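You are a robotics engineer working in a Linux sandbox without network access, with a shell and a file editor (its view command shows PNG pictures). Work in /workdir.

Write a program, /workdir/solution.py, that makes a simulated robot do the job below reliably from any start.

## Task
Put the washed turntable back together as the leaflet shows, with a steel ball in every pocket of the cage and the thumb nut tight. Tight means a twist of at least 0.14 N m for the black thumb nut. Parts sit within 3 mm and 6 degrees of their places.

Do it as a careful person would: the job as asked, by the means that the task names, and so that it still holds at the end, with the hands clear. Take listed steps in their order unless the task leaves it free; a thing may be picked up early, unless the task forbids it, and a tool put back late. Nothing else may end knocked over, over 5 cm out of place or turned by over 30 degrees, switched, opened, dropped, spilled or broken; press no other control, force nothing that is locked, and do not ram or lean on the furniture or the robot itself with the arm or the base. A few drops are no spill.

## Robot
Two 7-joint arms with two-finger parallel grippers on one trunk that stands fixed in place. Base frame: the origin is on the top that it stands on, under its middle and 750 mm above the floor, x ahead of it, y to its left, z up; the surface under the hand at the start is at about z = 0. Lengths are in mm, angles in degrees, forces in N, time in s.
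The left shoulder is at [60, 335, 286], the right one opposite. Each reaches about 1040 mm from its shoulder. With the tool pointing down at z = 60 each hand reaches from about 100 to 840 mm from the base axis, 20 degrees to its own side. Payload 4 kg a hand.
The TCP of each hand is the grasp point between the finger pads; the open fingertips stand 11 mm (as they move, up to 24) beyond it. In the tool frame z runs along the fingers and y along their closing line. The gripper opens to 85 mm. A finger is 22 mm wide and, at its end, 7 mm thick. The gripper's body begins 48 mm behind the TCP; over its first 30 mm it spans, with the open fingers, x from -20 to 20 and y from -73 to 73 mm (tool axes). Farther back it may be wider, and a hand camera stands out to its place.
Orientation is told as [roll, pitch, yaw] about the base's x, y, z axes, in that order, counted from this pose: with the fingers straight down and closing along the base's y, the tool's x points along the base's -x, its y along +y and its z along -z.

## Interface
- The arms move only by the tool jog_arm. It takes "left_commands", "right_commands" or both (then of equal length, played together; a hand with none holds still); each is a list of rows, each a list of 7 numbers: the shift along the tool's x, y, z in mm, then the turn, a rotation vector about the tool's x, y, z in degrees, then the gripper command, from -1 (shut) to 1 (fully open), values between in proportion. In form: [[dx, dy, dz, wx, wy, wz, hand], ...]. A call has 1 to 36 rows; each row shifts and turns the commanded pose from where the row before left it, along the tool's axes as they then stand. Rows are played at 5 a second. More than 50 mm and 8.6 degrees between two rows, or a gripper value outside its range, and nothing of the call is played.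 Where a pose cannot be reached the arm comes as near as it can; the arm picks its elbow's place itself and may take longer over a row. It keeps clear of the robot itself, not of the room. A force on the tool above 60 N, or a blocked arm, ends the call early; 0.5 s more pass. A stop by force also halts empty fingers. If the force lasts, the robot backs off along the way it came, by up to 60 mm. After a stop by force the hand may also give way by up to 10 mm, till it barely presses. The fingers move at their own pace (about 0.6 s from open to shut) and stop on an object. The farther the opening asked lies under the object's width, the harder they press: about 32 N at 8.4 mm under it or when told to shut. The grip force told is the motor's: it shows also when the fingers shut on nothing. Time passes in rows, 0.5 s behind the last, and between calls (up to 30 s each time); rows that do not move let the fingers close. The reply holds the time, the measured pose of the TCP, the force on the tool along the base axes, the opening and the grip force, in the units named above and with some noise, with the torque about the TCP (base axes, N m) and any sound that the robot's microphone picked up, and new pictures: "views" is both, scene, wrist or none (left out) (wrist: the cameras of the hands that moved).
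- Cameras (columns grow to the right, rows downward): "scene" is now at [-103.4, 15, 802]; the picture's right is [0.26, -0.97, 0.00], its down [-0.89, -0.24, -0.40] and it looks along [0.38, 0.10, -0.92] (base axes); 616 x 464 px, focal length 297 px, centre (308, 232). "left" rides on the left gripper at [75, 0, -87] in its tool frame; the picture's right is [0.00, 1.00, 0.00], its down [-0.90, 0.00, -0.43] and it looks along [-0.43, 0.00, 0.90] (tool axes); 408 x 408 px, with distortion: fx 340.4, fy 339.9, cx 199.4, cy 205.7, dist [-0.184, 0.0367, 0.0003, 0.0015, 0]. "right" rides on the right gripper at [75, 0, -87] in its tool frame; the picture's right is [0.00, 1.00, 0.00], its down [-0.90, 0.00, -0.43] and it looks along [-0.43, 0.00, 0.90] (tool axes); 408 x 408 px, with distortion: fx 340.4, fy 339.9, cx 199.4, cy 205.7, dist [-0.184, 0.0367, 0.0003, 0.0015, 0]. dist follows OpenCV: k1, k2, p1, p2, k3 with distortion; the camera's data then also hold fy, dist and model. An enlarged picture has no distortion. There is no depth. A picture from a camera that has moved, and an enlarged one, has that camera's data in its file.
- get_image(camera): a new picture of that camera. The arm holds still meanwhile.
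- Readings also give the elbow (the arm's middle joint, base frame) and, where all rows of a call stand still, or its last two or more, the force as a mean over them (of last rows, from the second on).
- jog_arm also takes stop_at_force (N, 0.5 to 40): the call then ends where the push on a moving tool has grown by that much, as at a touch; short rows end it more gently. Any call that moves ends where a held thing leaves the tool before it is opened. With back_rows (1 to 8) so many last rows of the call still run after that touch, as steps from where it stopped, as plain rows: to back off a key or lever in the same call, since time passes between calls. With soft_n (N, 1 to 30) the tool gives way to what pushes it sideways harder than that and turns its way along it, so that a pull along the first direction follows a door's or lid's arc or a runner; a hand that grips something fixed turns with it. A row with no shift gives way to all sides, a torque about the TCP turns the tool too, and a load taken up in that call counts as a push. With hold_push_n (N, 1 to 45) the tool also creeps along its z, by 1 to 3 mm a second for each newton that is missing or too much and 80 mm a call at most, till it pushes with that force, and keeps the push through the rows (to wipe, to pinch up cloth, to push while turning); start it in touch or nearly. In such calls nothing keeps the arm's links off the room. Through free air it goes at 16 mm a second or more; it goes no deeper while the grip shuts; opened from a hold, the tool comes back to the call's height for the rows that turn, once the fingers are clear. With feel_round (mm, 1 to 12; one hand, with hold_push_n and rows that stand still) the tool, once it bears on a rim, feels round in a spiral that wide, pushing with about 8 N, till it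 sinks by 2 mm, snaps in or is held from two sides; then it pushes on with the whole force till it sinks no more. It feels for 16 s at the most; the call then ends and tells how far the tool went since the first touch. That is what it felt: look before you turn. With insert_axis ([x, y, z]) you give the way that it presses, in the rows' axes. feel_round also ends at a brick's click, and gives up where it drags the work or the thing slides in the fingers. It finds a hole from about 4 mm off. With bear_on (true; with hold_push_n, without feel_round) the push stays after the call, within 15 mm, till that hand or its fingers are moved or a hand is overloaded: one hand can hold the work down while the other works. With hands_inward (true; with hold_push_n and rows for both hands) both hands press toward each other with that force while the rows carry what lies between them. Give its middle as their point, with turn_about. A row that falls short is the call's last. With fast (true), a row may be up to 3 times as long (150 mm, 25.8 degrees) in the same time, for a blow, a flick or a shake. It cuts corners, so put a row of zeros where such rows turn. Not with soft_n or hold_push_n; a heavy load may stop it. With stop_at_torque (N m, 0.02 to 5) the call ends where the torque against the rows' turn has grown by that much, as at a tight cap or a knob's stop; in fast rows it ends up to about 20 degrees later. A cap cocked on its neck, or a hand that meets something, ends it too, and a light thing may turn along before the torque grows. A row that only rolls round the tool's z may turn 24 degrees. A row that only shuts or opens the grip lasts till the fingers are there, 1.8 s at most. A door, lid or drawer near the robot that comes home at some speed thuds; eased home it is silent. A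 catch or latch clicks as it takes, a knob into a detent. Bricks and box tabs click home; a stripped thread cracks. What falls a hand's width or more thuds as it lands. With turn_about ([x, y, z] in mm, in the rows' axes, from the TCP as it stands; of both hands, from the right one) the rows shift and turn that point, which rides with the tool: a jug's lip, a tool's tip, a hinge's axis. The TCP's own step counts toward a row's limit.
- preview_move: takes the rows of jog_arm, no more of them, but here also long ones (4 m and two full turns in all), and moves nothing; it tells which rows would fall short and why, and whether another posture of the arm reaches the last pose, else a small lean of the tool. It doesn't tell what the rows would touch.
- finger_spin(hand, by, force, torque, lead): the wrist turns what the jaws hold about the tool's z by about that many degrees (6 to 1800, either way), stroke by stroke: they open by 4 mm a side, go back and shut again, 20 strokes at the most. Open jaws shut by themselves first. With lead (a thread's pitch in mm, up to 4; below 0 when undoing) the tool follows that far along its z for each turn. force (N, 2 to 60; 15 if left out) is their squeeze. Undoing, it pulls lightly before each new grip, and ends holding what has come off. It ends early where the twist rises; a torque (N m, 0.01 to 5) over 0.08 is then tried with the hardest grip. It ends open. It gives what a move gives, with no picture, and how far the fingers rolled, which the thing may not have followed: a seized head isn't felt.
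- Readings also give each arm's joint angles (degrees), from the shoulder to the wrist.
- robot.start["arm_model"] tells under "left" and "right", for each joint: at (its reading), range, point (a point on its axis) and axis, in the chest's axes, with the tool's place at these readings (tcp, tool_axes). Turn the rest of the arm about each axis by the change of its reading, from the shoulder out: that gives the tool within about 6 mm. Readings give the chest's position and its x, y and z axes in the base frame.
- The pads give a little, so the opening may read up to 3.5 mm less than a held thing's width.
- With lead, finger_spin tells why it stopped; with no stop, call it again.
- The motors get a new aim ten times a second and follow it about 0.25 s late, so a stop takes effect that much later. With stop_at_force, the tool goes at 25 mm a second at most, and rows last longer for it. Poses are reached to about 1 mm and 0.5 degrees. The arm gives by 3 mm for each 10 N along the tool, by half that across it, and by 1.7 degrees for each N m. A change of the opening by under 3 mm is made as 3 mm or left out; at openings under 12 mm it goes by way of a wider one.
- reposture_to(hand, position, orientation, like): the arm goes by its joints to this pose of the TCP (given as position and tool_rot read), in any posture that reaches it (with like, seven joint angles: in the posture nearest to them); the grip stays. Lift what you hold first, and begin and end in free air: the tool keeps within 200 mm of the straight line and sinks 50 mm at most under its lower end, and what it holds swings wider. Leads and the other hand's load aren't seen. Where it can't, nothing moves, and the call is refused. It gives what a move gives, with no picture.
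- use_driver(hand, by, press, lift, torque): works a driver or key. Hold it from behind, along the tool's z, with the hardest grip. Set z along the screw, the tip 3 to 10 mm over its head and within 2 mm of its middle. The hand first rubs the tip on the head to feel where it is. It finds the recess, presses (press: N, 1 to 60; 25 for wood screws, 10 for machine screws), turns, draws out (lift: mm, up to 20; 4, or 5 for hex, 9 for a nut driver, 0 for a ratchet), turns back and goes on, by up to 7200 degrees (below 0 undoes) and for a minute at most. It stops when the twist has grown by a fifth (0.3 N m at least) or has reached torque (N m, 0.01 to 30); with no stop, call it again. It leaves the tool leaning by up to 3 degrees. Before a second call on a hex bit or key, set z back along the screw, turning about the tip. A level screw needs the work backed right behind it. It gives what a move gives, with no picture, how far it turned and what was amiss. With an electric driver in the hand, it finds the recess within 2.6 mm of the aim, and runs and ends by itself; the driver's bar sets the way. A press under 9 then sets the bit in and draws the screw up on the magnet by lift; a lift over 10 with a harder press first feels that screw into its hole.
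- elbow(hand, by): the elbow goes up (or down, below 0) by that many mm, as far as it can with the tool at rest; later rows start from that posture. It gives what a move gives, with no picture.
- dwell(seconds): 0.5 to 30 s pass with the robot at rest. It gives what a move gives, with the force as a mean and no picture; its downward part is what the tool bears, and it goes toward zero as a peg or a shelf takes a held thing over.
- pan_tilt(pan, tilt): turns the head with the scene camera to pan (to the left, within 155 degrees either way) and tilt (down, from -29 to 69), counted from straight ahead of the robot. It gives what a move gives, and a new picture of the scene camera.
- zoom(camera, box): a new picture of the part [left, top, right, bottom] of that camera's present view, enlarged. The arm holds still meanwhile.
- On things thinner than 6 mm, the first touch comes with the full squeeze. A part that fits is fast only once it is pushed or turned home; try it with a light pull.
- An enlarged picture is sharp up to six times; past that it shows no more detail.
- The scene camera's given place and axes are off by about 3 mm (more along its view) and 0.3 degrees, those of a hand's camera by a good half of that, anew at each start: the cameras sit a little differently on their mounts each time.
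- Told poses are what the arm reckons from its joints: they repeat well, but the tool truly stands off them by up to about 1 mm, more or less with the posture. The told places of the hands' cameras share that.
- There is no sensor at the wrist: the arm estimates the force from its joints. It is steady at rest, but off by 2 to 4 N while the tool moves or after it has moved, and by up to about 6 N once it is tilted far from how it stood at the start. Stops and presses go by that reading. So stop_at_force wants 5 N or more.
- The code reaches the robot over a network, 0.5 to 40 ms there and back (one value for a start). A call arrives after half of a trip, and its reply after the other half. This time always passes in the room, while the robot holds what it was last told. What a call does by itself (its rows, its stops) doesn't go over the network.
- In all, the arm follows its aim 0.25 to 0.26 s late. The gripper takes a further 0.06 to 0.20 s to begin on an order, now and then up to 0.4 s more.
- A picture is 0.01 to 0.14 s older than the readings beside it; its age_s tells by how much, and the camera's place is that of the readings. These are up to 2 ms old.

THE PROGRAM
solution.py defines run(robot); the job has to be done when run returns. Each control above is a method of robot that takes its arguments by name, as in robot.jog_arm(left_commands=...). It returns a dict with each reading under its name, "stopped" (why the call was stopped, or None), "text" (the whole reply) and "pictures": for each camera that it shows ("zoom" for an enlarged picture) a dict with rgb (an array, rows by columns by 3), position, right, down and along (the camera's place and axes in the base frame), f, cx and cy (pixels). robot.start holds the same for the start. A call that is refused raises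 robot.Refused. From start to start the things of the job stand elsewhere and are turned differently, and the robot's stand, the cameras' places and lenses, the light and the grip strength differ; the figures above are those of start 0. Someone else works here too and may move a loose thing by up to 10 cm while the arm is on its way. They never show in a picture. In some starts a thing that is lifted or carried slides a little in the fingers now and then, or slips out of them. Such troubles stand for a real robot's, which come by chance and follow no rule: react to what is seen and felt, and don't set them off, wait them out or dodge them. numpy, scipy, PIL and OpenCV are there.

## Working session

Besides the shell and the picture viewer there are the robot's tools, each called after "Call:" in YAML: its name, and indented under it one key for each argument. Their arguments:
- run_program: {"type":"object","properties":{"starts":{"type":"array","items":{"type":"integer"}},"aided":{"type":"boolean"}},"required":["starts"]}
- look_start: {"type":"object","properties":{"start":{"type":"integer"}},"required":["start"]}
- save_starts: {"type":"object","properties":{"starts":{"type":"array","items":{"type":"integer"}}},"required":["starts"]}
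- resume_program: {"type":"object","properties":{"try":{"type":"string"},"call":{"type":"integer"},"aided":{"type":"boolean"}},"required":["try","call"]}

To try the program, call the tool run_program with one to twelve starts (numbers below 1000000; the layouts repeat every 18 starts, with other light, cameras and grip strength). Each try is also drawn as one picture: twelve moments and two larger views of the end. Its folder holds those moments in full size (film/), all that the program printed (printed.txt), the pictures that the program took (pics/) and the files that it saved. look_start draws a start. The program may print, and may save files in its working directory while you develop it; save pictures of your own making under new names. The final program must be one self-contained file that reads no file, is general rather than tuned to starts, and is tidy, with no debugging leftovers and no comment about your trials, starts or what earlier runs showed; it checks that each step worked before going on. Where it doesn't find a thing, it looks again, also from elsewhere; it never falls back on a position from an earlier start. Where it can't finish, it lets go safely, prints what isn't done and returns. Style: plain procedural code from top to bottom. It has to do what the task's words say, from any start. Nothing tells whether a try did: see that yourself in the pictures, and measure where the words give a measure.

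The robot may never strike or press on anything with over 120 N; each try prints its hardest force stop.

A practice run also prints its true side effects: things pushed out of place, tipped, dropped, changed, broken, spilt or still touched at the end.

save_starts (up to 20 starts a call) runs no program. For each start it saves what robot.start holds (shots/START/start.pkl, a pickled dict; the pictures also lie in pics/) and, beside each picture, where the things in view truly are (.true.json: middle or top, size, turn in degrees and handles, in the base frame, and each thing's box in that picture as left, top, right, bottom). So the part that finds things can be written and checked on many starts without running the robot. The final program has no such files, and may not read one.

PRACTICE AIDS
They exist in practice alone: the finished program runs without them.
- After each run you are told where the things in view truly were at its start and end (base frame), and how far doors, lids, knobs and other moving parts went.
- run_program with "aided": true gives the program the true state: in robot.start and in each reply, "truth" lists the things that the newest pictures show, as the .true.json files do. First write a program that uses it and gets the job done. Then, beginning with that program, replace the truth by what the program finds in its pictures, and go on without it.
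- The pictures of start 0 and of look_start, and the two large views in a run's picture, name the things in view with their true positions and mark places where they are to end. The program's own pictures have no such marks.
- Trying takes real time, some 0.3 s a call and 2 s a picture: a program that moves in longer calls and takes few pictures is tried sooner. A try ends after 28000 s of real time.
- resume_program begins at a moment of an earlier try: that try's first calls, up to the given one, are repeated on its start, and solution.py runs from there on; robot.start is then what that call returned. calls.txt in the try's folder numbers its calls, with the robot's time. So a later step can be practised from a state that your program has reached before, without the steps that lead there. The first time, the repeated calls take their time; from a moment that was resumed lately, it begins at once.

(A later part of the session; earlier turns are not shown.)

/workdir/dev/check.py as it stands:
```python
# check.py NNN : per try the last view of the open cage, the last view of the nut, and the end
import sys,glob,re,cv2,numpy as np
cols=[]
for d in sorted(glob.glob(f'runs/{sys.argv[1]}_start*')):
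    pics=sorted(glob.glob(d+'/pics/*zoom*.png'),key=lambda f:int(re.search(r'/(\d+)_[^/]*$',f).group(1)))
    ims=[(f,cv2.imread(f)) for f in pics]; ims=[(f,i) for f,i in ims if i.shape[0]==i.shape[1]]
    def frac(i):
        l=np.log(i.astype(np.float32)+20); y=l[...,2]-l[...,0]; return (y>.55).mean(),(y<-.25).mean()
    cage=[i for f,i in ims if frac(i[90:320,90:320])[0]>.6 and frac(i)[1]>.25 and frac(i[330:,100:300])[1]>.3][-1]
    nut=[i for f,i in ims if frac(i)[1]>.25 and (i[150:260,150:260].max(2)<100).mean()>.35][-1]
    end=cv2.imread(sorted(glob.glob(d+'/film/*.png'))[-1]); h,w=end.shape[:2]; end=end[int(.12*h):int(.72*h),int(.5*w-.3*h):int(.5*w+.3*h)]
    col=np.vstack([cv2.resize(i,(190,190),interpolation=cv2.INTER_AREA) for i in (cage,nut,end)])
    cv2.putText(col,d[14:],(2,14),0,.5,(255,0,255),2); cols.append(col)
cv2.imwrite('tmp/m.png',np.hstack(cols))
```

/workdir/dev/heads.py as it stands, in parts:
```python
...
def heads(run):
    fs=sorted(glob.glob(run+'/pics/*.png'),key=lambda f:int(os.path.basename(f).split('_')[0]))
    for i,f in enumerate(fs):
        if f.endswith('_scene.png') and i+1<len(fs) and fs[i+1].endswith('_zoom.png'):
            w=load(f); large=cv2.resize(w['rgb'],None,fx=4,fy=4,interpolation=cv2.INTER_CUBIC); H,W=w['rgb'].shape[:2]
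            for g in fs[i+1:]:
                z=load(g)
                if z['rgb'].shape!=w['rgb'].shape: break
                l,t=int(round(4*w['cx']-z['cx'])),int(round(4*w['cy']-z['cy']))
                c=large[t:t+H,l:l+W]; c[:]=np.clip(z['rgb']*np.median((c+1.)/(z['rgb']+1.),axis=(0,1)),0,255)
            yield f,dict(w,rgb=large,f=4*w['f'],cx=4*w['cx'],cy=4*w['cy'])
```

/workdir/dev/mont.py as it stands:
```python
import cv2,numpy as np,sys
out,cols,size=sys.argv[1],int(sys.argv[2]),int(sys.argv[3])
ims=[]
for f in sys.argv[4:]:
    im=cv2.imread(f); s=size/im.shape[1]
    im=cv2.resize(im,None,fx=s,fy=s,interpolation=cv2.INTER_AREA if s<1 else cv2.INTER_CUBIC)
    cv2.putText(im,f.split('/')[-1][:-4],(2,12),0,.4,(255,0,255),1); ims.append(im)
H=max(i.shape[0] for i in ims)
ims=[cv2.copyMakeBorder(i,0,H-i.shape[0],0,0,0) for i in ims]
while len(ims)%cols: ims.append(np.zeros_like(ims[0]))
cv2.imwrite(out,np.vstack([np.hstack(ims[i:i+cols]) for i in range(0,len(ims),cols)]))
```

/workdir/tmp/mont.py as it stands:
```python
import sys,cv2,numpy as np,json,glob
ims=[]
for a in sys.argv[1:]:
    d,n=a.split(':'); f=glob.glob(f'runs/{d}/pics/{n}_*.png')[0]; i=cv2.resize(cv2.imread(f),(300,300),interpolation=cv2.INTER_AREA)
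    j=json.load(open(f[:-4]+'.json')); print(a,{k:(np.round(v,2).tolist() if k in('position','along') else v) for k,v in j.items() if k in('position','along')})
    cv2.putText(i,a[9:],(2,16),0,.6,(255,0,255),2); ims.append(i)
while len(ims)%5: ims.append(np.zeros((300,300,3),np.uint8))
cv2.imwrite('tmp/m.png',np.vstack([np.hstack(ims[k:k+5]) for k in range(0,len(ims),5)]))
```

```bash
cd /workdir && cp dev/final_v2.py solution.py && md5sum solution.py && grep -n -i -E "short|setback|self|limit" runs/041_start88/trace.txt | cut -c1-260 | head -40; diff <(cut -d' ' -f1,4 runs/041_start88/calls.txt | head -215) <(cut -d' ' -f1,4 runs/039_start88/calls.txt | head -215) | head -20; grep -n "def in_reach" -B2 -A28 solution.py; grep -n "^def choose" -A32 solution.py | head -60; sed -n '/^def run/,$p' solution.py
```

```text
d54ae1e59ee5562c9799e532b816b8c2  solution.py
108:[190 190s]    preview row 16: joint 1, 7 at its end (1 is at the shoulder); short by 20.0 mm and 
176:[313 308s]    preview row 16: joint 1, 7 at its end (1 is at the shoulder); short by 26.0 mm and 
91,94c91,94
< 91 jog_arm
< 92 jog_arm
< 93 jog_arm
< 94 jog_arm
---
> 91 zoom
> 92 preview_move
> 93 preview_move
> 94 preview_move
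97,99c97,99
< 97 preview_move
< 98 preview_move
< 99 preview_move
---
> 97 zoom
> 98 zoom
> 99 jog_arm
101,103c101,103
< 101 zoom
687-
688-
689:def in_reach(hand, waypoints):
690-    poses = poses_along(hand, [tool_pose(hand), *waypoints], 100, 30)
691-    poses = [poses[i] for i in np.unique(np.linspace(0, len(poses) - 1, 30).round().astype(int))]
692-    reply = job.robot.preview_move(**{hand + "_commands": rows_of(hand, poses)})
693-    return "fall short" not in reply["text"]
694-
695-
696-def route_to(hand, target, *beyond):
697-    """Waypoints over everything in between to a target, if the arm reaches it and those beyond it."""
698-    start = tool_pose(hand)
699-    middle = pose([390, 60 * SIDE[hand], (start[2, 3] + target[2, 3]) / 2], start[:3, :3])
700-    for corners in ([start, target], [start, middle, target]):
701-        route = [shifted(tool, rise_to_pass(hand, tool) * UP) for tool in poses_along(hand, corners, 29)] + [target]
702-        if in_reach(hand, route + list(beyond)):
703-            return route
704-    return None
705-
706-
707-def repose(hand, target):
708-    """Swing the arm by its joints into its usual posture, at a pose high over the table; tells whether it could."""
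709-    high = shifted(tool_pose(hand), max(0, 300 - tool_pose(hand)[2, 3]) * UP)
710-    outward = unit(shoulder_to_wrist(hand, high) * [1, 1, 0])
711-    ways_up = [shifted(high, aside * outward) for aside in (0, 60, -60, 130)]
712-    move(hand, next((way for way in ways_up if in_reach(hand, [way])), high))
713-    angles = Rotation.from_matrix(target[:3, :3] @ FINGERS_DOWN).as_euler("xyz", degrees=True)
714-    try:
715-        command("reposture_to", hand=hand, position=target[:3, 3].tolist(), orientation=angles.tolist(),
716-                like=USUAL_JOINTS)
717-    except job.robot.Refused:
970:def choose(options, gaps, parts, way=lambda tool: [tool]):
971-    """Of (cost, hand, tool pose) options, the cheapest with room to spare whose whole way is in reach."""
972-    points = np.concatenate([gripper_points(gap) for gap in gaps])
973-    queue = [(cost + strain(hand, tool), i, False) for i, (cost, hand, tool) in enumerate(options)]
974-    heapq.heapify(queue)
975-    previews = 0
976-    while queue and queue[0][0] < np.inf and previews < 90:
977-        cost, i, weighed = heapq.heappop(queue)
978-        _, hand, tool = options[i]
979-        if not weighed:
980-            room = clearance(apply(tool, points), parts)
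981-            if room > 0:
982-                heapq.heappush(queue, (cost + max(0, 12 - room) ** 2 / 4 + 4 * times_failed(hand, tool), i, True))
983-            continue
984-        previews += 1
985-        park(other_hand(hand))
986-        first, *rest = way(tool)
987-        if route_to(hand, first) and (not rest or route_to(hand, first, *rest)):
988-            job.chosen.append((hand, tool))
989-            return hand, tool
990-    raise Setback("no hand can get there")
991-
992-
993-def turning_cost(hand, tool):
994-    return np.linalg.norm(lean_and_yaw(hand, tool) - lean_and_yaw(hand, tool_pose(hand))) / 10
995-
996-
997-def hover(point, beyond, height, hands, yaws=range(0, 360, 30)):
998-    """Take one of the hands `height` over a point and `beyond` past it as its camera looks; tells which."""
999-    tools = [pose(point + tool_axes(yaw) @ [-beyond, 0, -height], tool_axes(yaw)) for yaw in yaws]
1000-    options = [(turning_cost(hand, tool) / 2 + distance_to(hand, tool) / 100, hand, tool)
1001-               for hand, tool in product(hands, tools)]
1002-    hand, target = choose(options, [85], [])
--
1008:def choose_grasp(kind, frame, present=None):
1009-    """A hand and its pose for gripping a part; a hand that is present rather stays and keeps its turn."""
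1010-    def extra(hand, tool):
1011-        return turning_cost(hand, tool) if hand == present else 30 if present else 3 * (hand == "left")
1012-
1013-    options = [(cost + extra(hand, tool), hand, tool) for cost, tool in grasps_of(kind, frame) for hand in SIDE]
1014-    near = [part for part in known_parts() if apart(part[1], frame) < 260]
1015-    gaps = GRIPS[kind][0], GRIPS[kind][0] + FINGER_ROOM
1016-    return choose(options, gaps, near, lambda tool: [drawn_back(tool, 45), tool])
1017-
1018-
1019-# ---------------------------------------------------------------- picking a part up
1020-
1021-def locate(kind):
1022-    """The pose of a loose part of this kind, which from now on no longer counts as an obstacle."""
1023-    if kind not in dict(job.loose):
1024-        survey()
1025-    for i, (listed, frame) in enumerate(job.loose):
1026-        if listed == kind:
1027-            return job.loose.pop(i)[1]
1028-    return search(kind)
1029-
1030-
1031-def look_closely(hand, grasp, kind, expected):
1032-    """Measure a loose part from two places, the second one close over a first idea of the grasp."""
1033-    places = product((0, 30, -30, -60), (60, -60, 30, -30, 0), (110, 80, 55))
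def run_nut_down(hand):
    """Spin the nut until it is fast on its seat, looking between spins how far down it has come."""
    for _ in range(6):
        fast = spin_nut(hand, 1200, TIGHT_TWIST)
        job.fitted.pop()
        inspect([hand])
        kind, frame = job.fitted[-1]
        if kind != "nut":
            raise Setback("the nut is not on the spindle")
        if fast and frame[2, 3] < SEATS["nut"] + 2:
            return
        if fast:  # it binds on the way down
            spin_nut(hand, -270, 2 * TIGHT_TWIST)
    raise Setback("the nut does not run down its thread")


def tighten():
    """Run the nut down, snug it with what more the grip can give, and test that it now stands the twist."""
    hand = hover(on_spindle(0), 0, 150, SIDE)
    if not in_usual_posture(hand):  # a flipped arm's elbow drifts toward the trunk, which pulls the tool aside
        repose(hand, pose(on_spindle(290), tool_axes(0)))
    run_nut_down(hand)
    spin_nut(hand, 60, 1.5 * TIGHT_TWIST)
    job.tight = spin_nut(hand, 40, TIGHT_TWIST)
    if not job.tight:
        raise Setback("the nut is not tight")


# ---------------------------------------------------------------- the plate

def pinch(yaw, slope):
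    """The tool's pose, in the plate's own frame, with one finger over the rim and one under it."""
    _, height, depth = GRIPS["plate"]
    axes, middle = level_axes(yaw, slope), height * UP - (radius_of("plate") - depth) * heading(yaw + 90)
    return pose(middle - (finger_reach(PINCH_OPENING) - depth) * axes[:, 2], axes)


def lifted_level(tool):
    yaw = np.degrees(np.arctan2(tool[1, 2], tool[0, 2])) - 90
    return pose([*tool[:2, 3], max(160, tool[2, 3] + 55)], level_axes(yaw))


def arm_room(tool):
    """How far the arm behind a level tool stays from nut and leaflet, even if the forearm rises only gently."""
    wrist = drawn_back(tool, TO_WRIST)[:3, 3]
    forearm = unit((job.foot[:3, 3] - wrist) * [1, 1, 0]) + 0.58 * UP
    arm = np.r_[np.linspace(drawn_back(tool, 70)[:3, 3], wrist, 13), np.linspace(wrist, wrist + 200 * forearm, 12)]
    return np.minimum(np.linalg.norm(arm - on_spindle(SPINDLE_HEIGHT), axis=1), off_leaflet(arm)).min() - 65


def right_plate(frame):
    """Push the raised side of a tipped plate square to its face, so that it rocks back onto its socket."""
    face = frame[:3, 2]
    spot = top_of("plate", frame) + 68 * unit(UP - face[2] * face) + finger_reach(15) * UP
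    hand = hover(spot + 30 * face, 0, 60, SIDE)
    set_fingers(hand, 15)
    above, axes = tool_pose(hand), tool_pose(hand)[:3, :3]
    feel_to(hand, pose(spot + 30 * face, axes))
    feel_to(hand, pose(spot - 38 * face, axes), force=14)
    move(hand, shifted(tool_pose(hand), 70 * UP), above)


def pick_plate():
    """Pinch the plate's rim with the right hand, sloping just enough to clear the board, and lift it level."""
    def way(tool):
        yaw = lean_and_yaw("right", np.linalg.inv(frame) @ tool)[3]
        lookout = frame @ shifted(drawn_back(pinch(yaw, 19), 63), 90 * UP)
        return [lookout, drawn_back(tool, 65), tool, lifted_level(tool)]

    frame, options = locate("plate"), []
    if apart(frame, job.foot) > 170:  # the camera that will guide the plate sees the foot while nothing hides it
        watch_from_above()
        measure_foot("left")
    for yaw, slope in product(range(-180, 66, 5), (0, 8, 16, 19, 22, 28)):
        tool = frame @ pinch(yaw, slope)
        room = min(arm_room(step) for step in way(tool))
        if room > 12:
            options.append((2 * slope + abs(yaw + 25) / 5 + max(0, 30 - room), "right", tool))
    hand, grasp = choose(options, [PINCH_OPENING], known_parts(), way)
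    job.opening[hand] = PINCH_OPENING
    travel(hand, way(grasp)[0])
    picture = hand_picture(hand, top_of("plate", frame), 115)
    if tilt_of(frame) > 1:
        seen, support = fit_plate(picture, [frame], 20, known_parts())
    else:
        seen, support = fit_part([picture], "plate", [frame], 12, (10, 10, 1, 0.3, 0.3, 0.01), known_parts())
    if support < 0.6:
        raise Setback("the plate is not where it was")
    grasp = seen @ np.linalg.inv(frame) @ grasp
    if feel_to(hand, drawn_back(grasp, 65), step=5) > 4:
        raise Setback("the hand met something beside the plate")
    settle(hand, drawn_back(grasp, 56))
    if feel_to(hand, grasp) > 8:
        move(hand, drawn_back(grasp, 65), step=8)
        raise Setback("the fingers met something on their way to the plate")
    set_fingers(hand, 0)
    job.held = SimpleNamespace(hand=hand, kind="plate", frame=np.linalg.inv(pinch(0, 0)), taken_at=grasp)
    if finger_gap(hand) < 6:
        raise Setback("the plate is not in the fingers")
    move(hand, *poses_along(hand, [tool_pose(hand), lifted_level(grasp)], 6, 2)[1:])
    check_grip()
    return hand


def measure_plate_in_hand(reach):
    """See with the left hand's camera how far, within `reach`, the plate has slid and sagged in the other hand."""
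    check_grip()
    tool, expected = tool_pose(job.held.hand), held_part()[1]
    hinge = apply(tool, finger_reach(GRIPS["plate"][0]) * UP)
    guesses = [pose(hinge, turn(sag * np.cross(UP, tool[:3, 2]))) @ pose(-hinge) @ expected for sag in (0, 8, 16, 24)]
    frame, support = fit_plate(hand_picture("left", top_of("plate", expected), 100 + reach), guesses, reach)
    if support < 0.7:
        raise Setback("the plate is not seen in the hand")
    job.held.frame = np.linalg.inv(tool) @ frame
    if np.abs(job.held.frame[[0, 2], 2]).max() > np.sin(np.radians(6)):
        raise Setback("the plate sags in the fingers")


def put_plate_on():
    """Lower the plate's socket over the nut and the hub's boss, while the left hand's camera watches."""
    def way(tool):
        return [shifted(tool, 68 * UP), tool, drawn_back(tool, 65), shifted(drawn_back(tool, 65), 120 * UP)]

    hand = job.held.hand
    tools = [tool_for(on_spindle(SEATS["plate"]), level_axes(yaw)) for yaw in range(-30, 46, 5)]
    options = [(abs(lean_and_yaw(hand, tool)[3] - 10) / 5, hand, tool) for tool in tools]
    axes = choose(options, [GRIPS["plate"][0]], [], way)[1][:3, :3]
    travel(hand, tool_for(on_spindle(SPINDLE_HEIGHT + 28), axes))
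    watch_from_above()
    for above, reach in ((12, 65), (6, 40), (4, 15)):
        measure_plate_in_hand(reach)
        settle(hand, tool_for(on_spindle(SPINDLE_HEIGHT + above), axes))
    if fit_foot("left")[1] < 0.5:
        raise Setback("the foot is not under the plate")
    press_home(hand, tool_for(on_spindle(SEATS["plate"] - 1), axes), 5)
    let_go()


# ---------------------------------------------------------------- the whole job

MOST_SETBACKS = 8  # for any one part


def begin(robot):
    job.robot, job.readings = robot, dict(robot.start)
    job.opening = {hand: 85.0 for hand in SIDE}
    job.lens = {hand: moved_camera(robot.start["pictures"][hand], np.linalg.inv(tool_pose(hand))) for hand in SIDE}
    job.camera_error, job.head_error = {hand: np.zeros(6) for hand in SIDE}, np.zeros(3)
    job.foot = job.board = job.leaflet = job.held = None
    job.fitted, job.loose, job.mistaken, job.chosen, job.failed = [], [], [], [], []
    job.calibrated, job.unsure, job.tight = False, True, False


def take_stock():
    """At the start and after a setback: empty the hands, then see what lies about and what is on the foot."""
    if job.held:
        put_back()
    survey()
    for kind, frame in job.loose:
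        if kind == "plate" and tilt_of(frame) > 30 and apart(frame, job.foot) > 150:
            right_plate(frame)
            survey()
    if job.calibrated:
        inspect(SIDE)
    else:
        calibrate_cameras()
    job.calibrated, job.unsure = True, False


def next_step():
    """Fit the part that is due and see that it is in its place; before the plate, tighten the nut."""
    count = len(job.fitted)
    kind = ORDER[count]
    if kind == "plate" and not job.tight:
        return tighten()
    if kind == "plate":
        hand = pick_plate()
        put_plate_on()
    elif kind == "ball":
        hand = pick(kind)
        drop_in_pocket()
    else:
        hand = pick(kind)
        slide_on(kind)
    inspect([hand])
    if len(job.fitted) <= count:
        raise Setback(f"the {kind} is not in its place")
    job.chosen, job.failed = [], []


def assemble():
    setbacks = [0] * len(ORDER)
    while len(job.fitted) < len(ORDER):
        count = len(job.fitted)
        try:
            if job.unsure:
                take_stock()
            else:
                next_step()
        except (Setback, job.robot.Refused) as reason:
            print("Setback:", reason)
            job.failed, job.chosen, job.unsure = job.failed + job.chosen, [], True
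            setbacks[count] += 1
            if setbacks[count] >= MOST_SETBACKS:
                raise Unfinished("too many attempts have failed") from reason


def stand_clear():
    """Set down what is still in hand and take both hands away."""
    for _ in range(3):
        try:
            if job.held:
                put_back()
            for hand in SIDE:
                park(hand)
            return
        except (Setback, job.robot.Refused) as reason:
            print("Setback:", reason)


def run(robot):
    begin(robot)
    try:
        assemble()
        print(f"The turntable is together, and the nut stands a twist of {TIGHT_TWIST} N m.")
    except Unfinished as reason:
        steps = [f"fit the {kind}" for kind in ORDER[len(job.fitted):]]
        if not job.tight:
            steps.insert(-1, "tighten the nut")
        print(f"Stopped, as {reason}. Not done: {', '.join(steps)}.")
    stand_clear()
```

```bash
cd /workdir && ls runs/039_start88/film; python3 - <<'E'
import cv2,glob,numpy as np
fs=sorted(glob.glob('runs/039_start88/film/*.png'))
i=cv2.imread(fs[6]); print(fs[6],i.shape); h,w=i.shape[:2]
c=i[int(.05*h):int(.75*h),int(.35*w):int(.95*w)]
cv2.imwrite('tmp/m.png',cv2.resize(c,None,fx=3,fy=3,interpolation=cv2.INTER_CUBIC))
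E
sed -n 641,686p solution.py
```

```text
00_0s.png
01_29s.png
02_54s.png
03_93s.png
04_120s.png
05_153s.png
06_199s.png
07_251s.png
08_300s.png
09_426s.png
10_619s.png
11_795s.png
runs/039_start88/film/06_199s.png (400, 640, 3)

def feel_to(hand, target, force=7, step=3):
    """Move gently until the target or a touch; tells how much of the way is left."""
    way = unit(target[:3, 3] - tool_pose(hand)[:3, 3])
    play(hand, rows_of(hand, poses_along(hand, [tool_pose(hand), target], step, 2)), stop_at_force=force)
    return float((target[:3, 3] - tool_pose(hand)[:3, 3]) @ way)


def set_fingers(hand, opening):
    job.opening[hand] = float(np.clip(opening, 0, 85))
    play(hand, rows_of(hand, [np.eye(4)] * 3))


def drawn_back(tool, distance):
    return shifted(tool, -distance * tool[:3, 2])


def shoulder_to_wrist(hand, tool):
    return drawn_back(tool, TO_WRIST)[:3, 3] - [60, 335 * SIDE[hand], 286]


def known_parts():
    """Every part whose place is known, except the one in hand, as (kind, pose)."""
    foot = [] if job.foot is None else [("foot", job.foot)]
    return foot + [(kind, job.foot @ frame) for kind, frame in job.fitted] + job.loose


def rise_to_pass(hand, tool):
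    """How far a pose has to be raised to pass over all things. Loads are kept low, so that they can't fall far."""
    probes = [(drawn_back(tool, back)[:3, 3], 75, 80) for back in (70, 160, 250, 330)]  # place, radius, headroom
    if job.held and job.held.hand == hand:
        probes.append(((tool @ job.held.frame)[:3, 3], max(radius_of(job.held.kind), 20) + 10, 14))
        rise = 0
    else:
        probes.append((tool[:3, 3], 90, 55))
        rise = max(0, 130 - tool[2, 3])
    for place, radius, headroom in probes:
        rise = max(rise, BOARD_TOP + 4 + headroom - place[2])
        for kind, frame in known_parts():
            for r, _, top in SOLIDS[kind]:
                away = np.linalg.norm(place[:2] - frame[:2, 3]) - r - radius
                rise = max(rise, frame[2, 3] + top + headroom - max(away, 0) - place[2])
    if job.leaflet is not None:
        x, y, z = apply(np.linalg.inv(job.leaflet) @ tool, gripper_points(job.opening[hand])).T
        rise = max(rise, np.max((np.minimum(1.74 * x + 15, 280) - z) * (np.abs(y) < 220)))
    return rise
```

View /workdir/tmp/m.png

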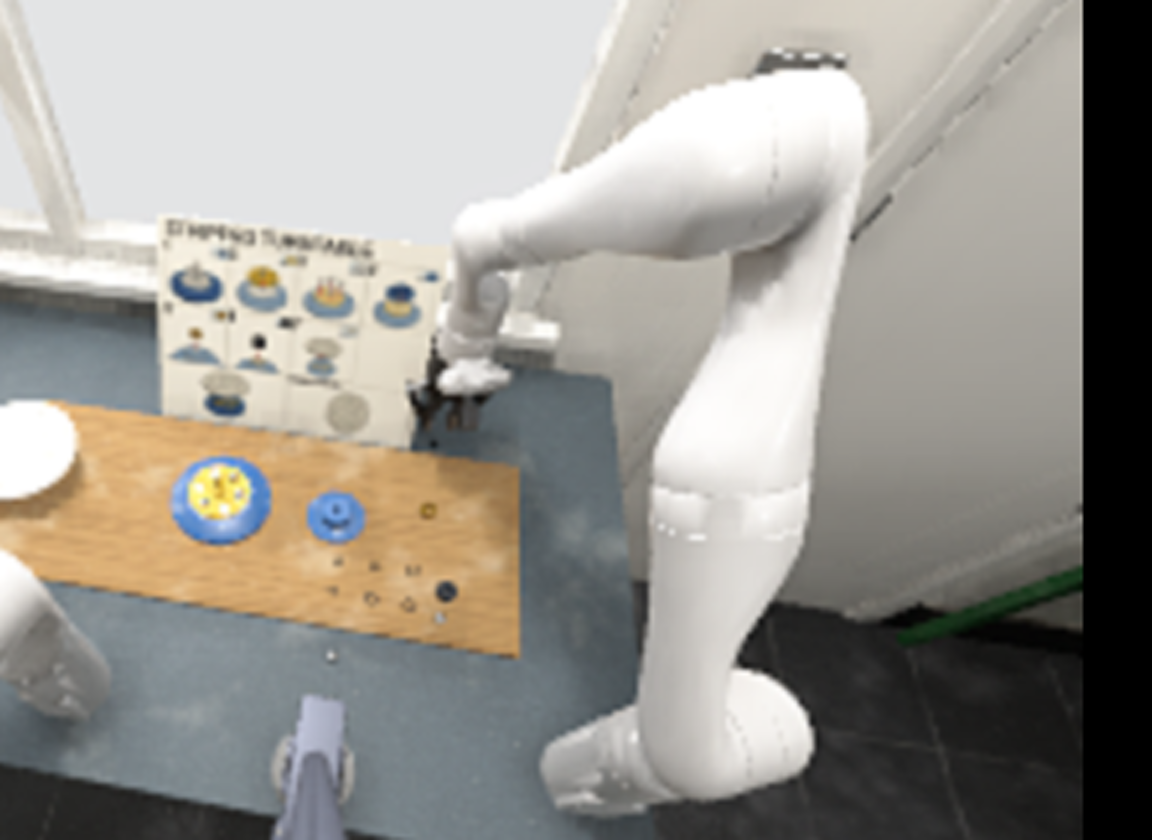

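```bash
cd /workdir && md5sum solution.py
```

```text
d54ae1e59ee5562c9799e532b816b8c2  solution.py
```

Call:
run_program:
  starts: [104,105,106,107,108,109,110,111]

```text
start 104: the program ran to its end; ended at 755 s after 535 calls; force stops 0; side effects: none; picture: runs/042_start104/film.png
truly, at the start (base frame, mm): turntable foot middle [356.0, 144.0, 54.0], turned -90.0 degrees; yellow ball cage middle [201.0, 343.0, 17.0], turned -166.0 degrees; steel ball middle [411.0, -150.0, 18.0], turned -124.0 degrees; steel ball middle [204.0, -189.0, 18.0], turned 44.0 degrees; steel ball middle [331.0, -18.0, 18.0], turned -117.0 degrees; steel ball middle [423.0, -73.0, 18.0], turned -45.0 degrees; turntable hub middle [421.0, -16.0, 22.0], turned -90.0 degrees; brass collar middle [247.0, -166.0, 14.0], turned 95.0 degrees; white turntable plate middle [352.0, 518.0, 37.0], turned 179.0 degrees; black thumb nut middle [539.0, -150.0, 7.0], turned -34.0 degrees; turntable leaflet middle [628.0, 131.0, 133.0], turned -90.0 degrees; turntable ware board middle [356.0, 144.0, 6.0], turned -90.0 degrees
truly, at the end (base frame, mm): turntable foot middle [356.0, 144.0, 54.0], turned -90.0 degrees; steel ball middle [332.0, 166.0, 44.0], turned -115.0 degrees; steel ball middle [363.0, 176.0, 44.0], turned -58.0 degrees; turntable hub middle [356.0, 144.0, 64.0], turned -86.0 degrees; white turntable plate middle [356.0, 144.0, 85.0], turned -146.0 degrees; black thumb nut middle [356.0, 144.0, 92.0], turned -32.0 degrees
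The turntable is together, and the nut stands a twist of 0.2 N m.

start 105: the program ran to its end; ended at 690 s after 519 calls; force stops 0; side effects: none; picture: runs/042_start105/film.png
truly, at the start (base frame, mm): turntable foot middle [346.0, 49.0, 54.0], turned -90.0 degrees; yellow ball cage middle [198.0, 289.0, 17.0], turned 54.0 degrees; steel ball middle [275.0, -200.0, 18.0], turned 29.0 degrees; steel ball middle [435.0, -289.0, 18.0], turned -70.0 degrees; steel ball middle [504.0, -192.0, 18.0], turned -114.0 degrees; steel ball middle [357.0, -287.0, 18.0], turned -170.0 degrees; turntable hub middle [411.0, -112.0, 22.0], turned -90.0 degrees; brass collar middle [324.0, -170.0, 14.0], turned 177.0 degrees; white turntable plate middle [391.0, 405.0, 37.0], turned 88.0 degrees; black thumb nut middle [452.0, -239.0, 17.0], turned -95.0 degrees; turntable leaflet middle [620.0, 30.0, 133.0], turned -90.0 degrees; turntable ware board middle [346.0, 49.0, 6.0], turned -90.0 degrees
truly, at the end (base frame, mm): turntable foot middle [346.0, 49.0, 54.0], turned -90.0 degrees; steel ball middle [347.0, 80.0, 44.0], turned 155.0 degrees; turntable hub middle [346.0, 49.0, 64.0], turned -85.0 degrees; white turntable plate middle [347.0, 48.0, 85.0], turned 123.0 degrees
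The turntable is together, and the nut stands a twist of 0.2 N m.

start 106: the program ran to its end; ended at 758 s after 549 calls; force stops 0; side effects: none; picture: runs/042_start106/film.png
truly, at the start (base frame, mm): turntable foot middle [369.0, 200.0, 54.0], turned 112.0 degrees; yellow ball cage middle [209.0, 311.0, 17.0], turned 7.0 degrees; steel ball middle [538.0, -118.0, 8.0], turned 21.0 degrees; steel ball middle [382.0, -191.0, 18.0], turned -179.0 degrees; turntable hub middle [370.0, 21.0, 22.0], turned -90.0 degrees; brass collar middle [405.0, -117.0, 14.0], turned 123.0 degrees; white turntable plate middle [378.0, 517.0, 37.0], turned -151.0 degrees; black thumb nut middle [273.0, -150.0, 17.0], turned 81.0 degrees; turntable leaflet middle [620.0, 130.0, 133.0], turned -90.0 degrees; turntable ware board middle [356.0, 144.0, 6.0], turned -90.0 degrees
truly, at the end (base frame, mm): turntable foot middle [369.0, 200.0, 54.0], turned 112.0 degrees; steel ball middle [350.0, 225.0, 44.0], turned -47.0 degrees; turntable hub middle [369.0, 200.0, 64.0], turned -87.0 degrees; brass collar middle [369.0, 200.0, 80.0], turned 126.0 degrees; white turntable plate middle [369.0, 200.0, 85.0], turned -117.0 degrees
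Setback: the nut is not in the fingers
The turntable is together, and the nut stands a twist of 0.2 N m.

start 107: the program ran to its end; ended at 737 s after 535 calls; force stops 0; side effects: none; picture: runs/042_start107/film.png
truly, at the start (base frame, mm): turntable foot middle [389.0, 194.0, 54.0], turned -24.0 degrees; yellow ball cage middle [202.0, 300.0, 17.0], turned -66.0 degrees; steel ball middle [199.0, -189.0, 18.0], turned 9.0 degrees; steel ball middle [409.0, -106.0, 18.0], turned 37.0 degrees; steel ball middle [271.0, -121.0, 18.0], turned -77.0 degrees; steel ball middle [511.0, -131.0, 18.0], turned -29.0 degrees; turntable hub middle [366.0, 19.0, 22.0], turned 161.0 degrees; brass collar middle [313.0, -207.0, 14.0], turned -141.0 degrees; white turntable plate middle [334.0, 508.0, 37.0], turned 22.0 degrees; black thumb nut middle [232.0, -127.0, 17.0], turned 84.0 degrees; turntable ware board middle [356.0, 144.0, 6.0], turned -90.0 degrees; turntable leaflet middle [620.0, 130.0, 133.0], turned -90.0 degrees
truly, at the end (base frame, mm): turntable foot middle [389.0, 194.0, 54.0], turned -24.0 degrees; turntable hub middle [388.0, 194.0, 64.0], turned 167.0 degrees; white turntable plate middle [389.0, 195.0, 85.0], turned 57.0 degrees
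The turntable is together, and the nut stands a twist of 0.2 N m.

start 108: the program ran to its end; ended at 773 s after 582 calls; force stops 0; side effects: none; picture: runs/042_start108/film.png
truly, at the start (base frame, mm): turntable foot middle [356.0, 44.0, 54.0], turned -90.0 degrees; yellow ball cage middle [415.0, 243.0, 17.0], turned -109.0 degrees; steel ball middle [466.0, 47.0, 18.0], turned -172.0 degrees; steel ball middle [489.0, -235.0, 18.0], turned 29.0 degrees; turntable hub middle [440.0, -138.0, 22.0], turned -71.0 degrees; brass collar middle [52.0, -116.0, 4.0], turned -177.0 degrees; white turntable plate middle [426.0, 429.0, 37.0], turned -95.0 degrees; black thumb nut middle [325.0, -283.0, 17.0], turned -138.0 degrees; turntable ware board middle [356.0, 44.0, 6.0], turned -90.0 degrees; turntable leaflet middle [620.0, 30.0, 133.0], turned -90.0 degrees
truly, at the end (base frame, mm): turntable foot middle [356.0, 44.0, 54.0], turned -90.0 degrees; yellow ball cage middle [355.0, 44.0, 43.0], turned -114.0 degrees; steel ball middle [388.0, 47.0, 44.0], turned -155.0 degrees; white turntable plate middle [356.0, 45.0, 85.0], turned -59.0 degrees
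Setback: the right arm was stopped: stopped in row 6 (right hand): the held thing left the tool; the commanded pose is now the measured one
The turntable is together, and the nut stands a twist of 0.2 N m.

start 109: the program ran to its end; ended at 697 s after 530 calls; force stops 0; side effects: none; picture: runs/042_start109/film.png
truly, at the start (base frame, mm): turntable foot middle [356.0, 144.0, 54.0], turned -90.0 degrees; yellow ball cage middle [243.0, 342.0, 17.0], turned 178.0 degrees; steel ball middle [483.0, -131.0, 18.0], turned 127.0 degrees; steel ball middle [432.0, -94.0, 18.0], turned -165.0 degrees; steel ball middle [324.0, -181.0, 18.0], turned -60.0 degrees; turntable hub middle [427.0, -3.0, 22.0], turned -111.0 degrees; brass collar middle [138.0, 69.0, 4.0], turned 128.0 degrees; white turntable plate middle [443.0, 501.0, 37.0], turned 12.0 degrees; black thumb nut middle [541.0, -124.0, 7.0], turned -50.0 degrees; turntable leaflet middle [620.0, 130.0, 133.0], turned -90.0 degrees; turntable ware board middle [356.0, 144.0, 6.0], turned -90.0 degrees
truly, at the end (base frame, mm): turntable foot middle [356.0, 144.0, 54.0], turned -90.0 degrees; white turntable plate middle [356.0, 144.0, 85.0], turned 51.0 degrees
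The turntable is together, and the nut stands a twist of 0.2 N m.

start 110: the program ran to its end; ended at 726 s after 543 calls; force stops 0; side effects: none; picture: runs/042_start110/film.png
truly, at the start (base frame, mm): turntable foot middle [393.0, 167.0, 54.0], turned 167.0 degrees; yellow ball cage middle [168.0, 230.0, 14.0], turned -177.0 degrees; steel ball middle [357.0, -207.0, 18.0], turned 132.0 degrees; steel ball middle [503.0, -149.0, 18.0], turned -39.0 degrees; steel ball middle [245.0, 147.0, 18.0], turned 127.0 degrees; steel ball middle [472.0, -186.0, 18.0], turned -114.0 degrees; turntable hub middle [412.0, -32.0, 22.0], turned -80.0 degrees; brass collar middle [255.0, -128.0, 14.0], turned 45.0 degrees; white turntable plate middle [368.0, 408.0, 37.0], turned 21.0 degrees; black thumb nut middle [158.0, -37.0, 7.0], turned -79.0 degrees; turntable ware board middle [356.0, 144.0, 6.0], turned -90.0 degrees; turntable leaflet middle [620.0, 130.0, 133.0], turned -90.0 degrees
truly, at the end (base frame, mm): turntable foot middle [393.0, 167.0, 54.0], turned 167.0 degrees; white turntable plate middle [393.0, 166.0, 85.0], turned 54.0 degrees
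The turntable is together, and the nut stands a twist of 0.2 N m.

start 111: the program ran to its end; ended at 805 s after 607 calls; force stops 0; side effects: none; picture: runs/042_start111/film.png
truly, at the start (base frame, mm): turntable foot middle [356.0, 144.0, 54.0], turned -90.0 degrees; yellow ball cage middle [192.0, 345.0, 17.0], turned -85.0 degrees; steel ball middle [469.0, 272.0, 18.0], turned 41.0 degrees; steel ball middle [334.0, -159.0, 18.0], turned 20.0 degrees; steel ball middle [426.0, 310.0, 18.0], turned 28.0 degrees; steel ball middle [422.0, -171.0, 18.0], turned -145.0 degrees; turntable hub middle [315.0, -23.0, 24.0], turned 120.0 degrees; brass collar middle [283.0, -132.0, 14.0], turned -123.0 degrees; white turntable plate middle [464.0, 498.0, 37.0], turned -67.0 degrees; black thumb nut middle [257.0, -193.0, 17.0], turned -30.0 degrees; turntable leaflet middle [620.0, 130.0, 133.0], turned -90.0 degrees; turntable ware board middle [356.0, 144.0, 6.0], turned -90.0 degrees
truly, at the end (base frame, mm): turntable foot middle [356.0, 144.0, 54.0], turned -90.0 degrees; steel ball middle [334.0, 123.0, 44.0], turned 40.0 degrees; steel ball middle [349.0, 176.0, 44.0], turned 86.0 degrees; turntable hub middle [356.0, 145.0, 64.0], turned 126.0 degrees; white turntable plate middle [356.0, 144.0, 85.0], turned -58.0 degrees
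Setback: no hand can get there
The turntable is together, and the nut stands a twist of 0.2 N m.
```

```bash
cd /workdir && python3 dev/check.py 042 && cp tmp/m.png tmp/check042.png; for d in 042_start106 042_start108 042_start111; do echo $d; ls runs/$d/pics | grep png | tr '\n' ' ' | sed 's/_zoom.png//g'; echo; grep pan_tilt runs/$d/calls.txt; done
```

```text
042_start106
000_left.png 000_right.png 000_scene.png 006_scene.png 007 008 009 010 011 012 013 014 015 020 023 027 030 037 040 044 047 054 057 067 072 073 086 087 093 097 107 113 114 115 125 126 132 136 143 149 150 151 164 165 171 175 188 193 194 195 206 207 217 220 230 235 236 237 248 249 259 262 273 278 279 280 293 294 300 304 312 317 318 319 332 333 339 342 353 357 358 367 368 374 377 390 394 395 403 404 411 414 425_scene.png 426 427 428 429 430 431 432 433 434 438 439 447 451 459 463 464 467 474 475 483 494 495 498 512 513 516 530 531 534 543 553 560 573 575 580 582 586 
5 8.0 s pan_tilt
388 391.0 s pan_tilt
042_start108
000_left.png 000_right.png 000_scene.png 006_scene.png 007 008 009 010 011 012 013 014 015 020 023 027 030 037 040 044 047 056 060 073 078 079 088 089 099 103 116 122 123 124 134 135 144 147 162 168 169 170 183 184 190 193 204 210 211 212 221 222 229 232 244 249 250 251 263 264 273 276 284 290 291 292 304 305 311 315 322 327 328 329 340 341 347 350 362 370_scene.png 371 372 373 374 375 376 377 378 379 383 384 393 396 406 411 412 422 423 432 435 447 452 453 461 462 470 474 481 485 486 492 498 499 506 520 521 524 538 539 542 555 556 559 571 583 590 604 608 613 615 619 
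5 8.1 s pan_tilt
337 328.9 s pan_tilt
042_start111
000_left.png 000_right.png 000_scene.png 006_scene.png 007 008 009 010 011 012 013 014 015 020 023 027 030 037 040 044 047 056 059 075 080 081 090 091 098 102 114 120 121 122 132 133 139 143 150 156 157 158 168 169 178 181 191 196 197 198 208 209 219 222 234 239 240 241 254 255 264 267 279 284 285 286 299 300 306 309 320 325 326 327 340 341 349 352 363 367 368 380 381 387 390 402 406 407 415 416 425 428 440 444 445 448 454 455 465 476 477 480 494 495 498 512 513 516 525 538 546 589_scene.png 590 591 592 593 594 595 596 597 598 601 604 611 627 632 637 640 644 
5 7.7 s pan_tilt
546 729.5 s pan_tilt
```

View /workdir/tmp/check042.png

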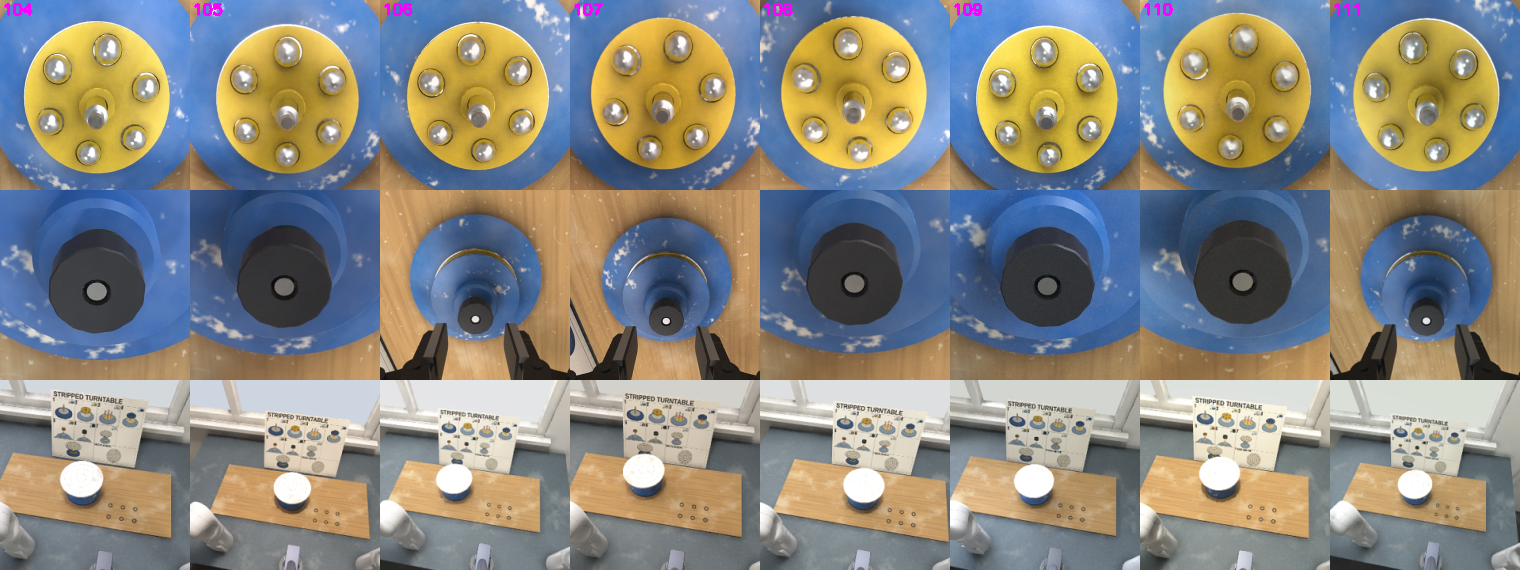

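```bash
cd /workdir && python3 tmp/mont.py 042_start106:{411,414,447,451,459} 042_start108:{347,350,362,393,396} 042_start111:{538,546,589,611,627}; sed -n 500,575p runs/042_start111/calls.txt | tr '\n' '|' | sed 's/preview_move/pv/g'; echo; sed -n 372,389p runs/042_start106/calls.txt | tr '\n' '|'
```

```text
042_start106:411 {'position': [261.0, -53.6, 232.2], 'along': [0.31, -0.3, -0.9]}
042_start106:414 {'position': [218.7, -95.8, 167.3], 'along': [0.3, -0.3, -0.9]}
042_start106:447 {'position': [320.7, -111.8, 232.6], 'along': [0.3, -0.3, -0.9]}
042_start106:451 {'position': [277.3, -154.9, 167.0], 'along': [0.3, -0.3, -0.9]}
042_start106:459 {'position': [277.7, -154.1, 140.6], 'along': [0.3, -0.3, -0.9]}
042_start108:347 {'position': [428.3, -41.2, 235.9], 'along': [0.3, -0.31, -0.9]}
042_start108:350 {'position': [386.1, -84.3, 201.8], 'along': [0.31, -0.3, -0.9]}
042_start108:362 {'position': [387.1, -83.5, 145.3], 'along': [0.3, -0.3, -0.9]}
042_start108:393 {'position': [373.2, -40.9, 236.2], 'along': [0.42, -0.12, -0.9]}
042_start108:396 {'position': [359.5, -99.1, 202.2], 'along': [0.41, -0.11, -0.9]}
042_start111:538 {'position': [502.8, 229.8, 399.0], 'along': [-0.37, -0.22, -0.9]}
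042_start111:546 {'position': [291.4, 374.8, 197.6], 'along': [0.84, 0.45, -0.3]}
042_start111:589 {'position': [-96.7, 11.2, 807.0], 'along': [0.46, 0.08, -0.88]}
042_start111:611 {'position': [380.9, 280.9, 195.1], 'along': [0.43, 0.85, -0.29]}
042_start111:627 {'position': [503.5, 228.5, 396.9], 'along': [-0.37, -0.22, -0.9]}
500 683.8 s pv|501 683.8 s pv|502 693.9 s jog_arm|503 693.9 s zoom|504 698.3 s jog_arm|505 699.0 s jog_arm|506 703.3 s jog_arm|507 704.6 s jog_arm|508 708.4 s jog_arm|509 708.4 s pv|510 708.4 s pv|511 708.4 s pv|512 708.5 s pv|513 708.5 s pv|514 708.5 s pv|515 708.5 s pv|516 708.6 s pv|517 708.6 s pv|518 708.6 s pv|519 708.7 s pv|520 708.7 s pv|521 708.7 s pv|522 708.8 s pv|523 708.8 s pv|524 708.8 s pv|525 708.8 s pv|526 708.9 s pv|527 708.9 s pv|528 709.0 s pv|529 709.0 s pv|530 709.0 s pv|531 709.0 s pv|532 709.1 s pv|533 709.1 s pv|534 709.1 s pv|535 709.1 s pv|536 709.2 s pv|537 709.2 s pv|538 710.7 s jog_arm|539 713.1 s jog_arm|540 714.4 s jog_arm|541 716.7 s jog_arm|542 717.6 s jog_arm|543 719.9 s jog_arm|544 720.0 s pv|545 728.5 s jog_arm|546 729.5 s pan_tilt|547 729.5 s zoom|548 729.6 s zoom|549 729.6 s zoom|550 729.6 s zoom|551 729.7 s zoom|552 729.7 s zoom|553 729.8 s zoom|554 729.8 s zoom|555 729.8 s zoom|556 730.9 s pv|557 735.7 s jog_arm|558 735.7 s zoom|559 735.8 s pv|560 736.9 s jog_arm|561 736.9 s zoom|562 737.2 s pv|563 742.3 s jog_arm|564 742.3 s pv|565 742.4 s pv|566 742.4 s pv|567 749.1 s jog_arm|568 749.1 s zoom|569 753.2 s jog_arm|570 754.0 s jog_arm|571 754.8 s jog_arm|572 755.5 s jog_arm|573 756.2 s jog_arm|574 760.7 s jog_arm|575 761.8 s jog_arm|
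372 369.2 s preview_move|373 369.2 s preview_move|374 372.3 s jog_arm|375 372.3 s zoom|376 374.9 s preview_move|377 377.2 s jog_arm|378 377.2 s zoom|379 379.1 s preview_move|380 379.1 s preview_move|381 380.0 s jog_arm|382 382.1 s jog_arm|383 383.4 s jog_arm|384 384.7 s jog_arm|385 386.0 s jog_arm|386 386.1 s preview_move|387 390.0 s jog_arm|388 391.0 s pan_tilt|389 391.0 s zoom|
```

View /workdir/tmp/m.png

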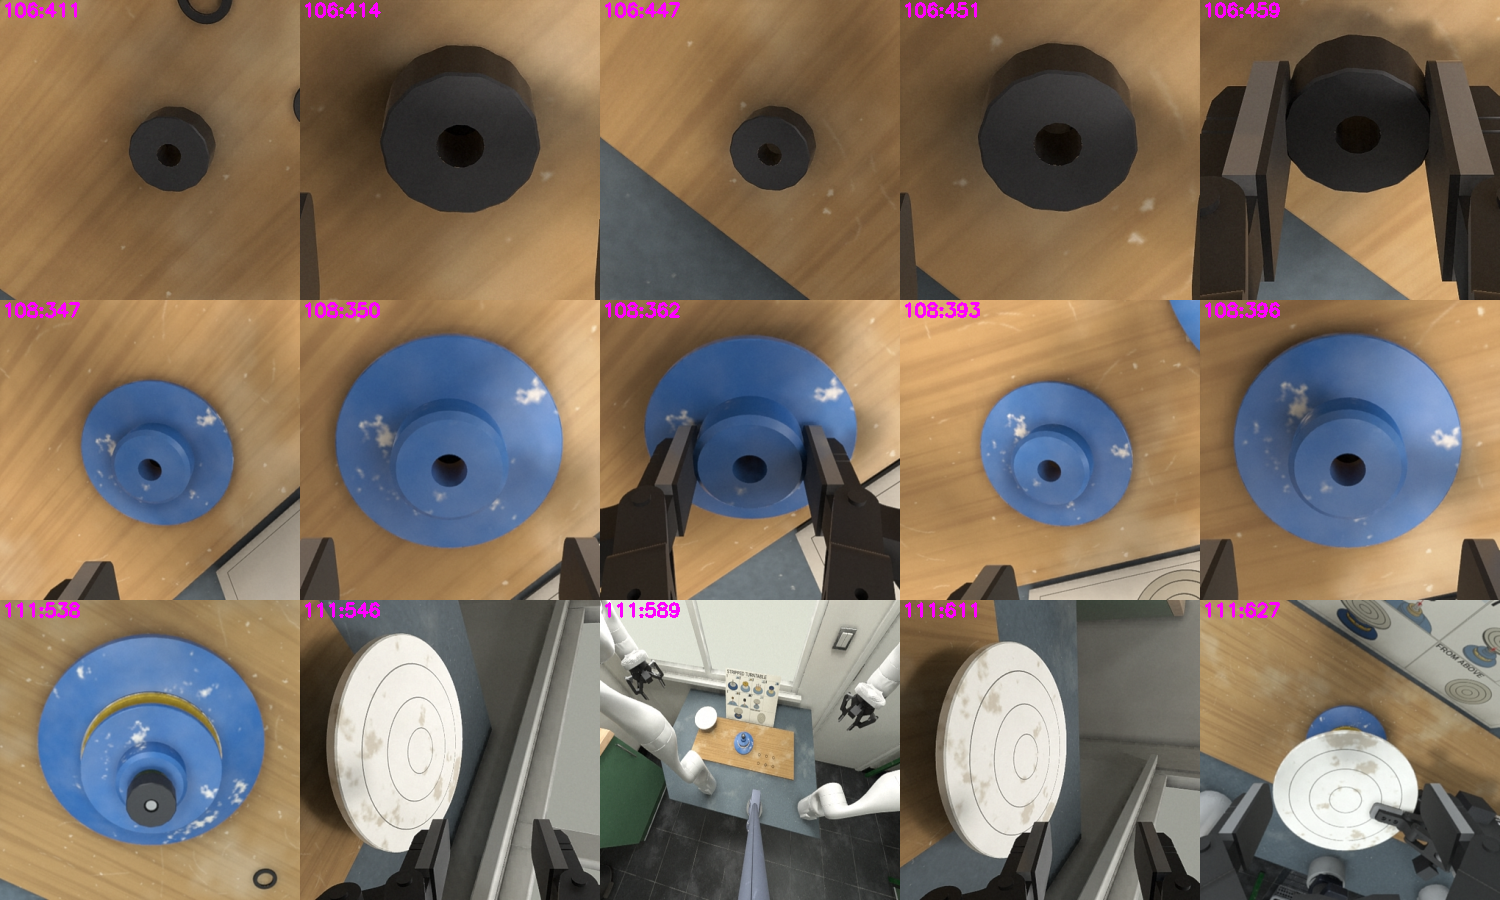

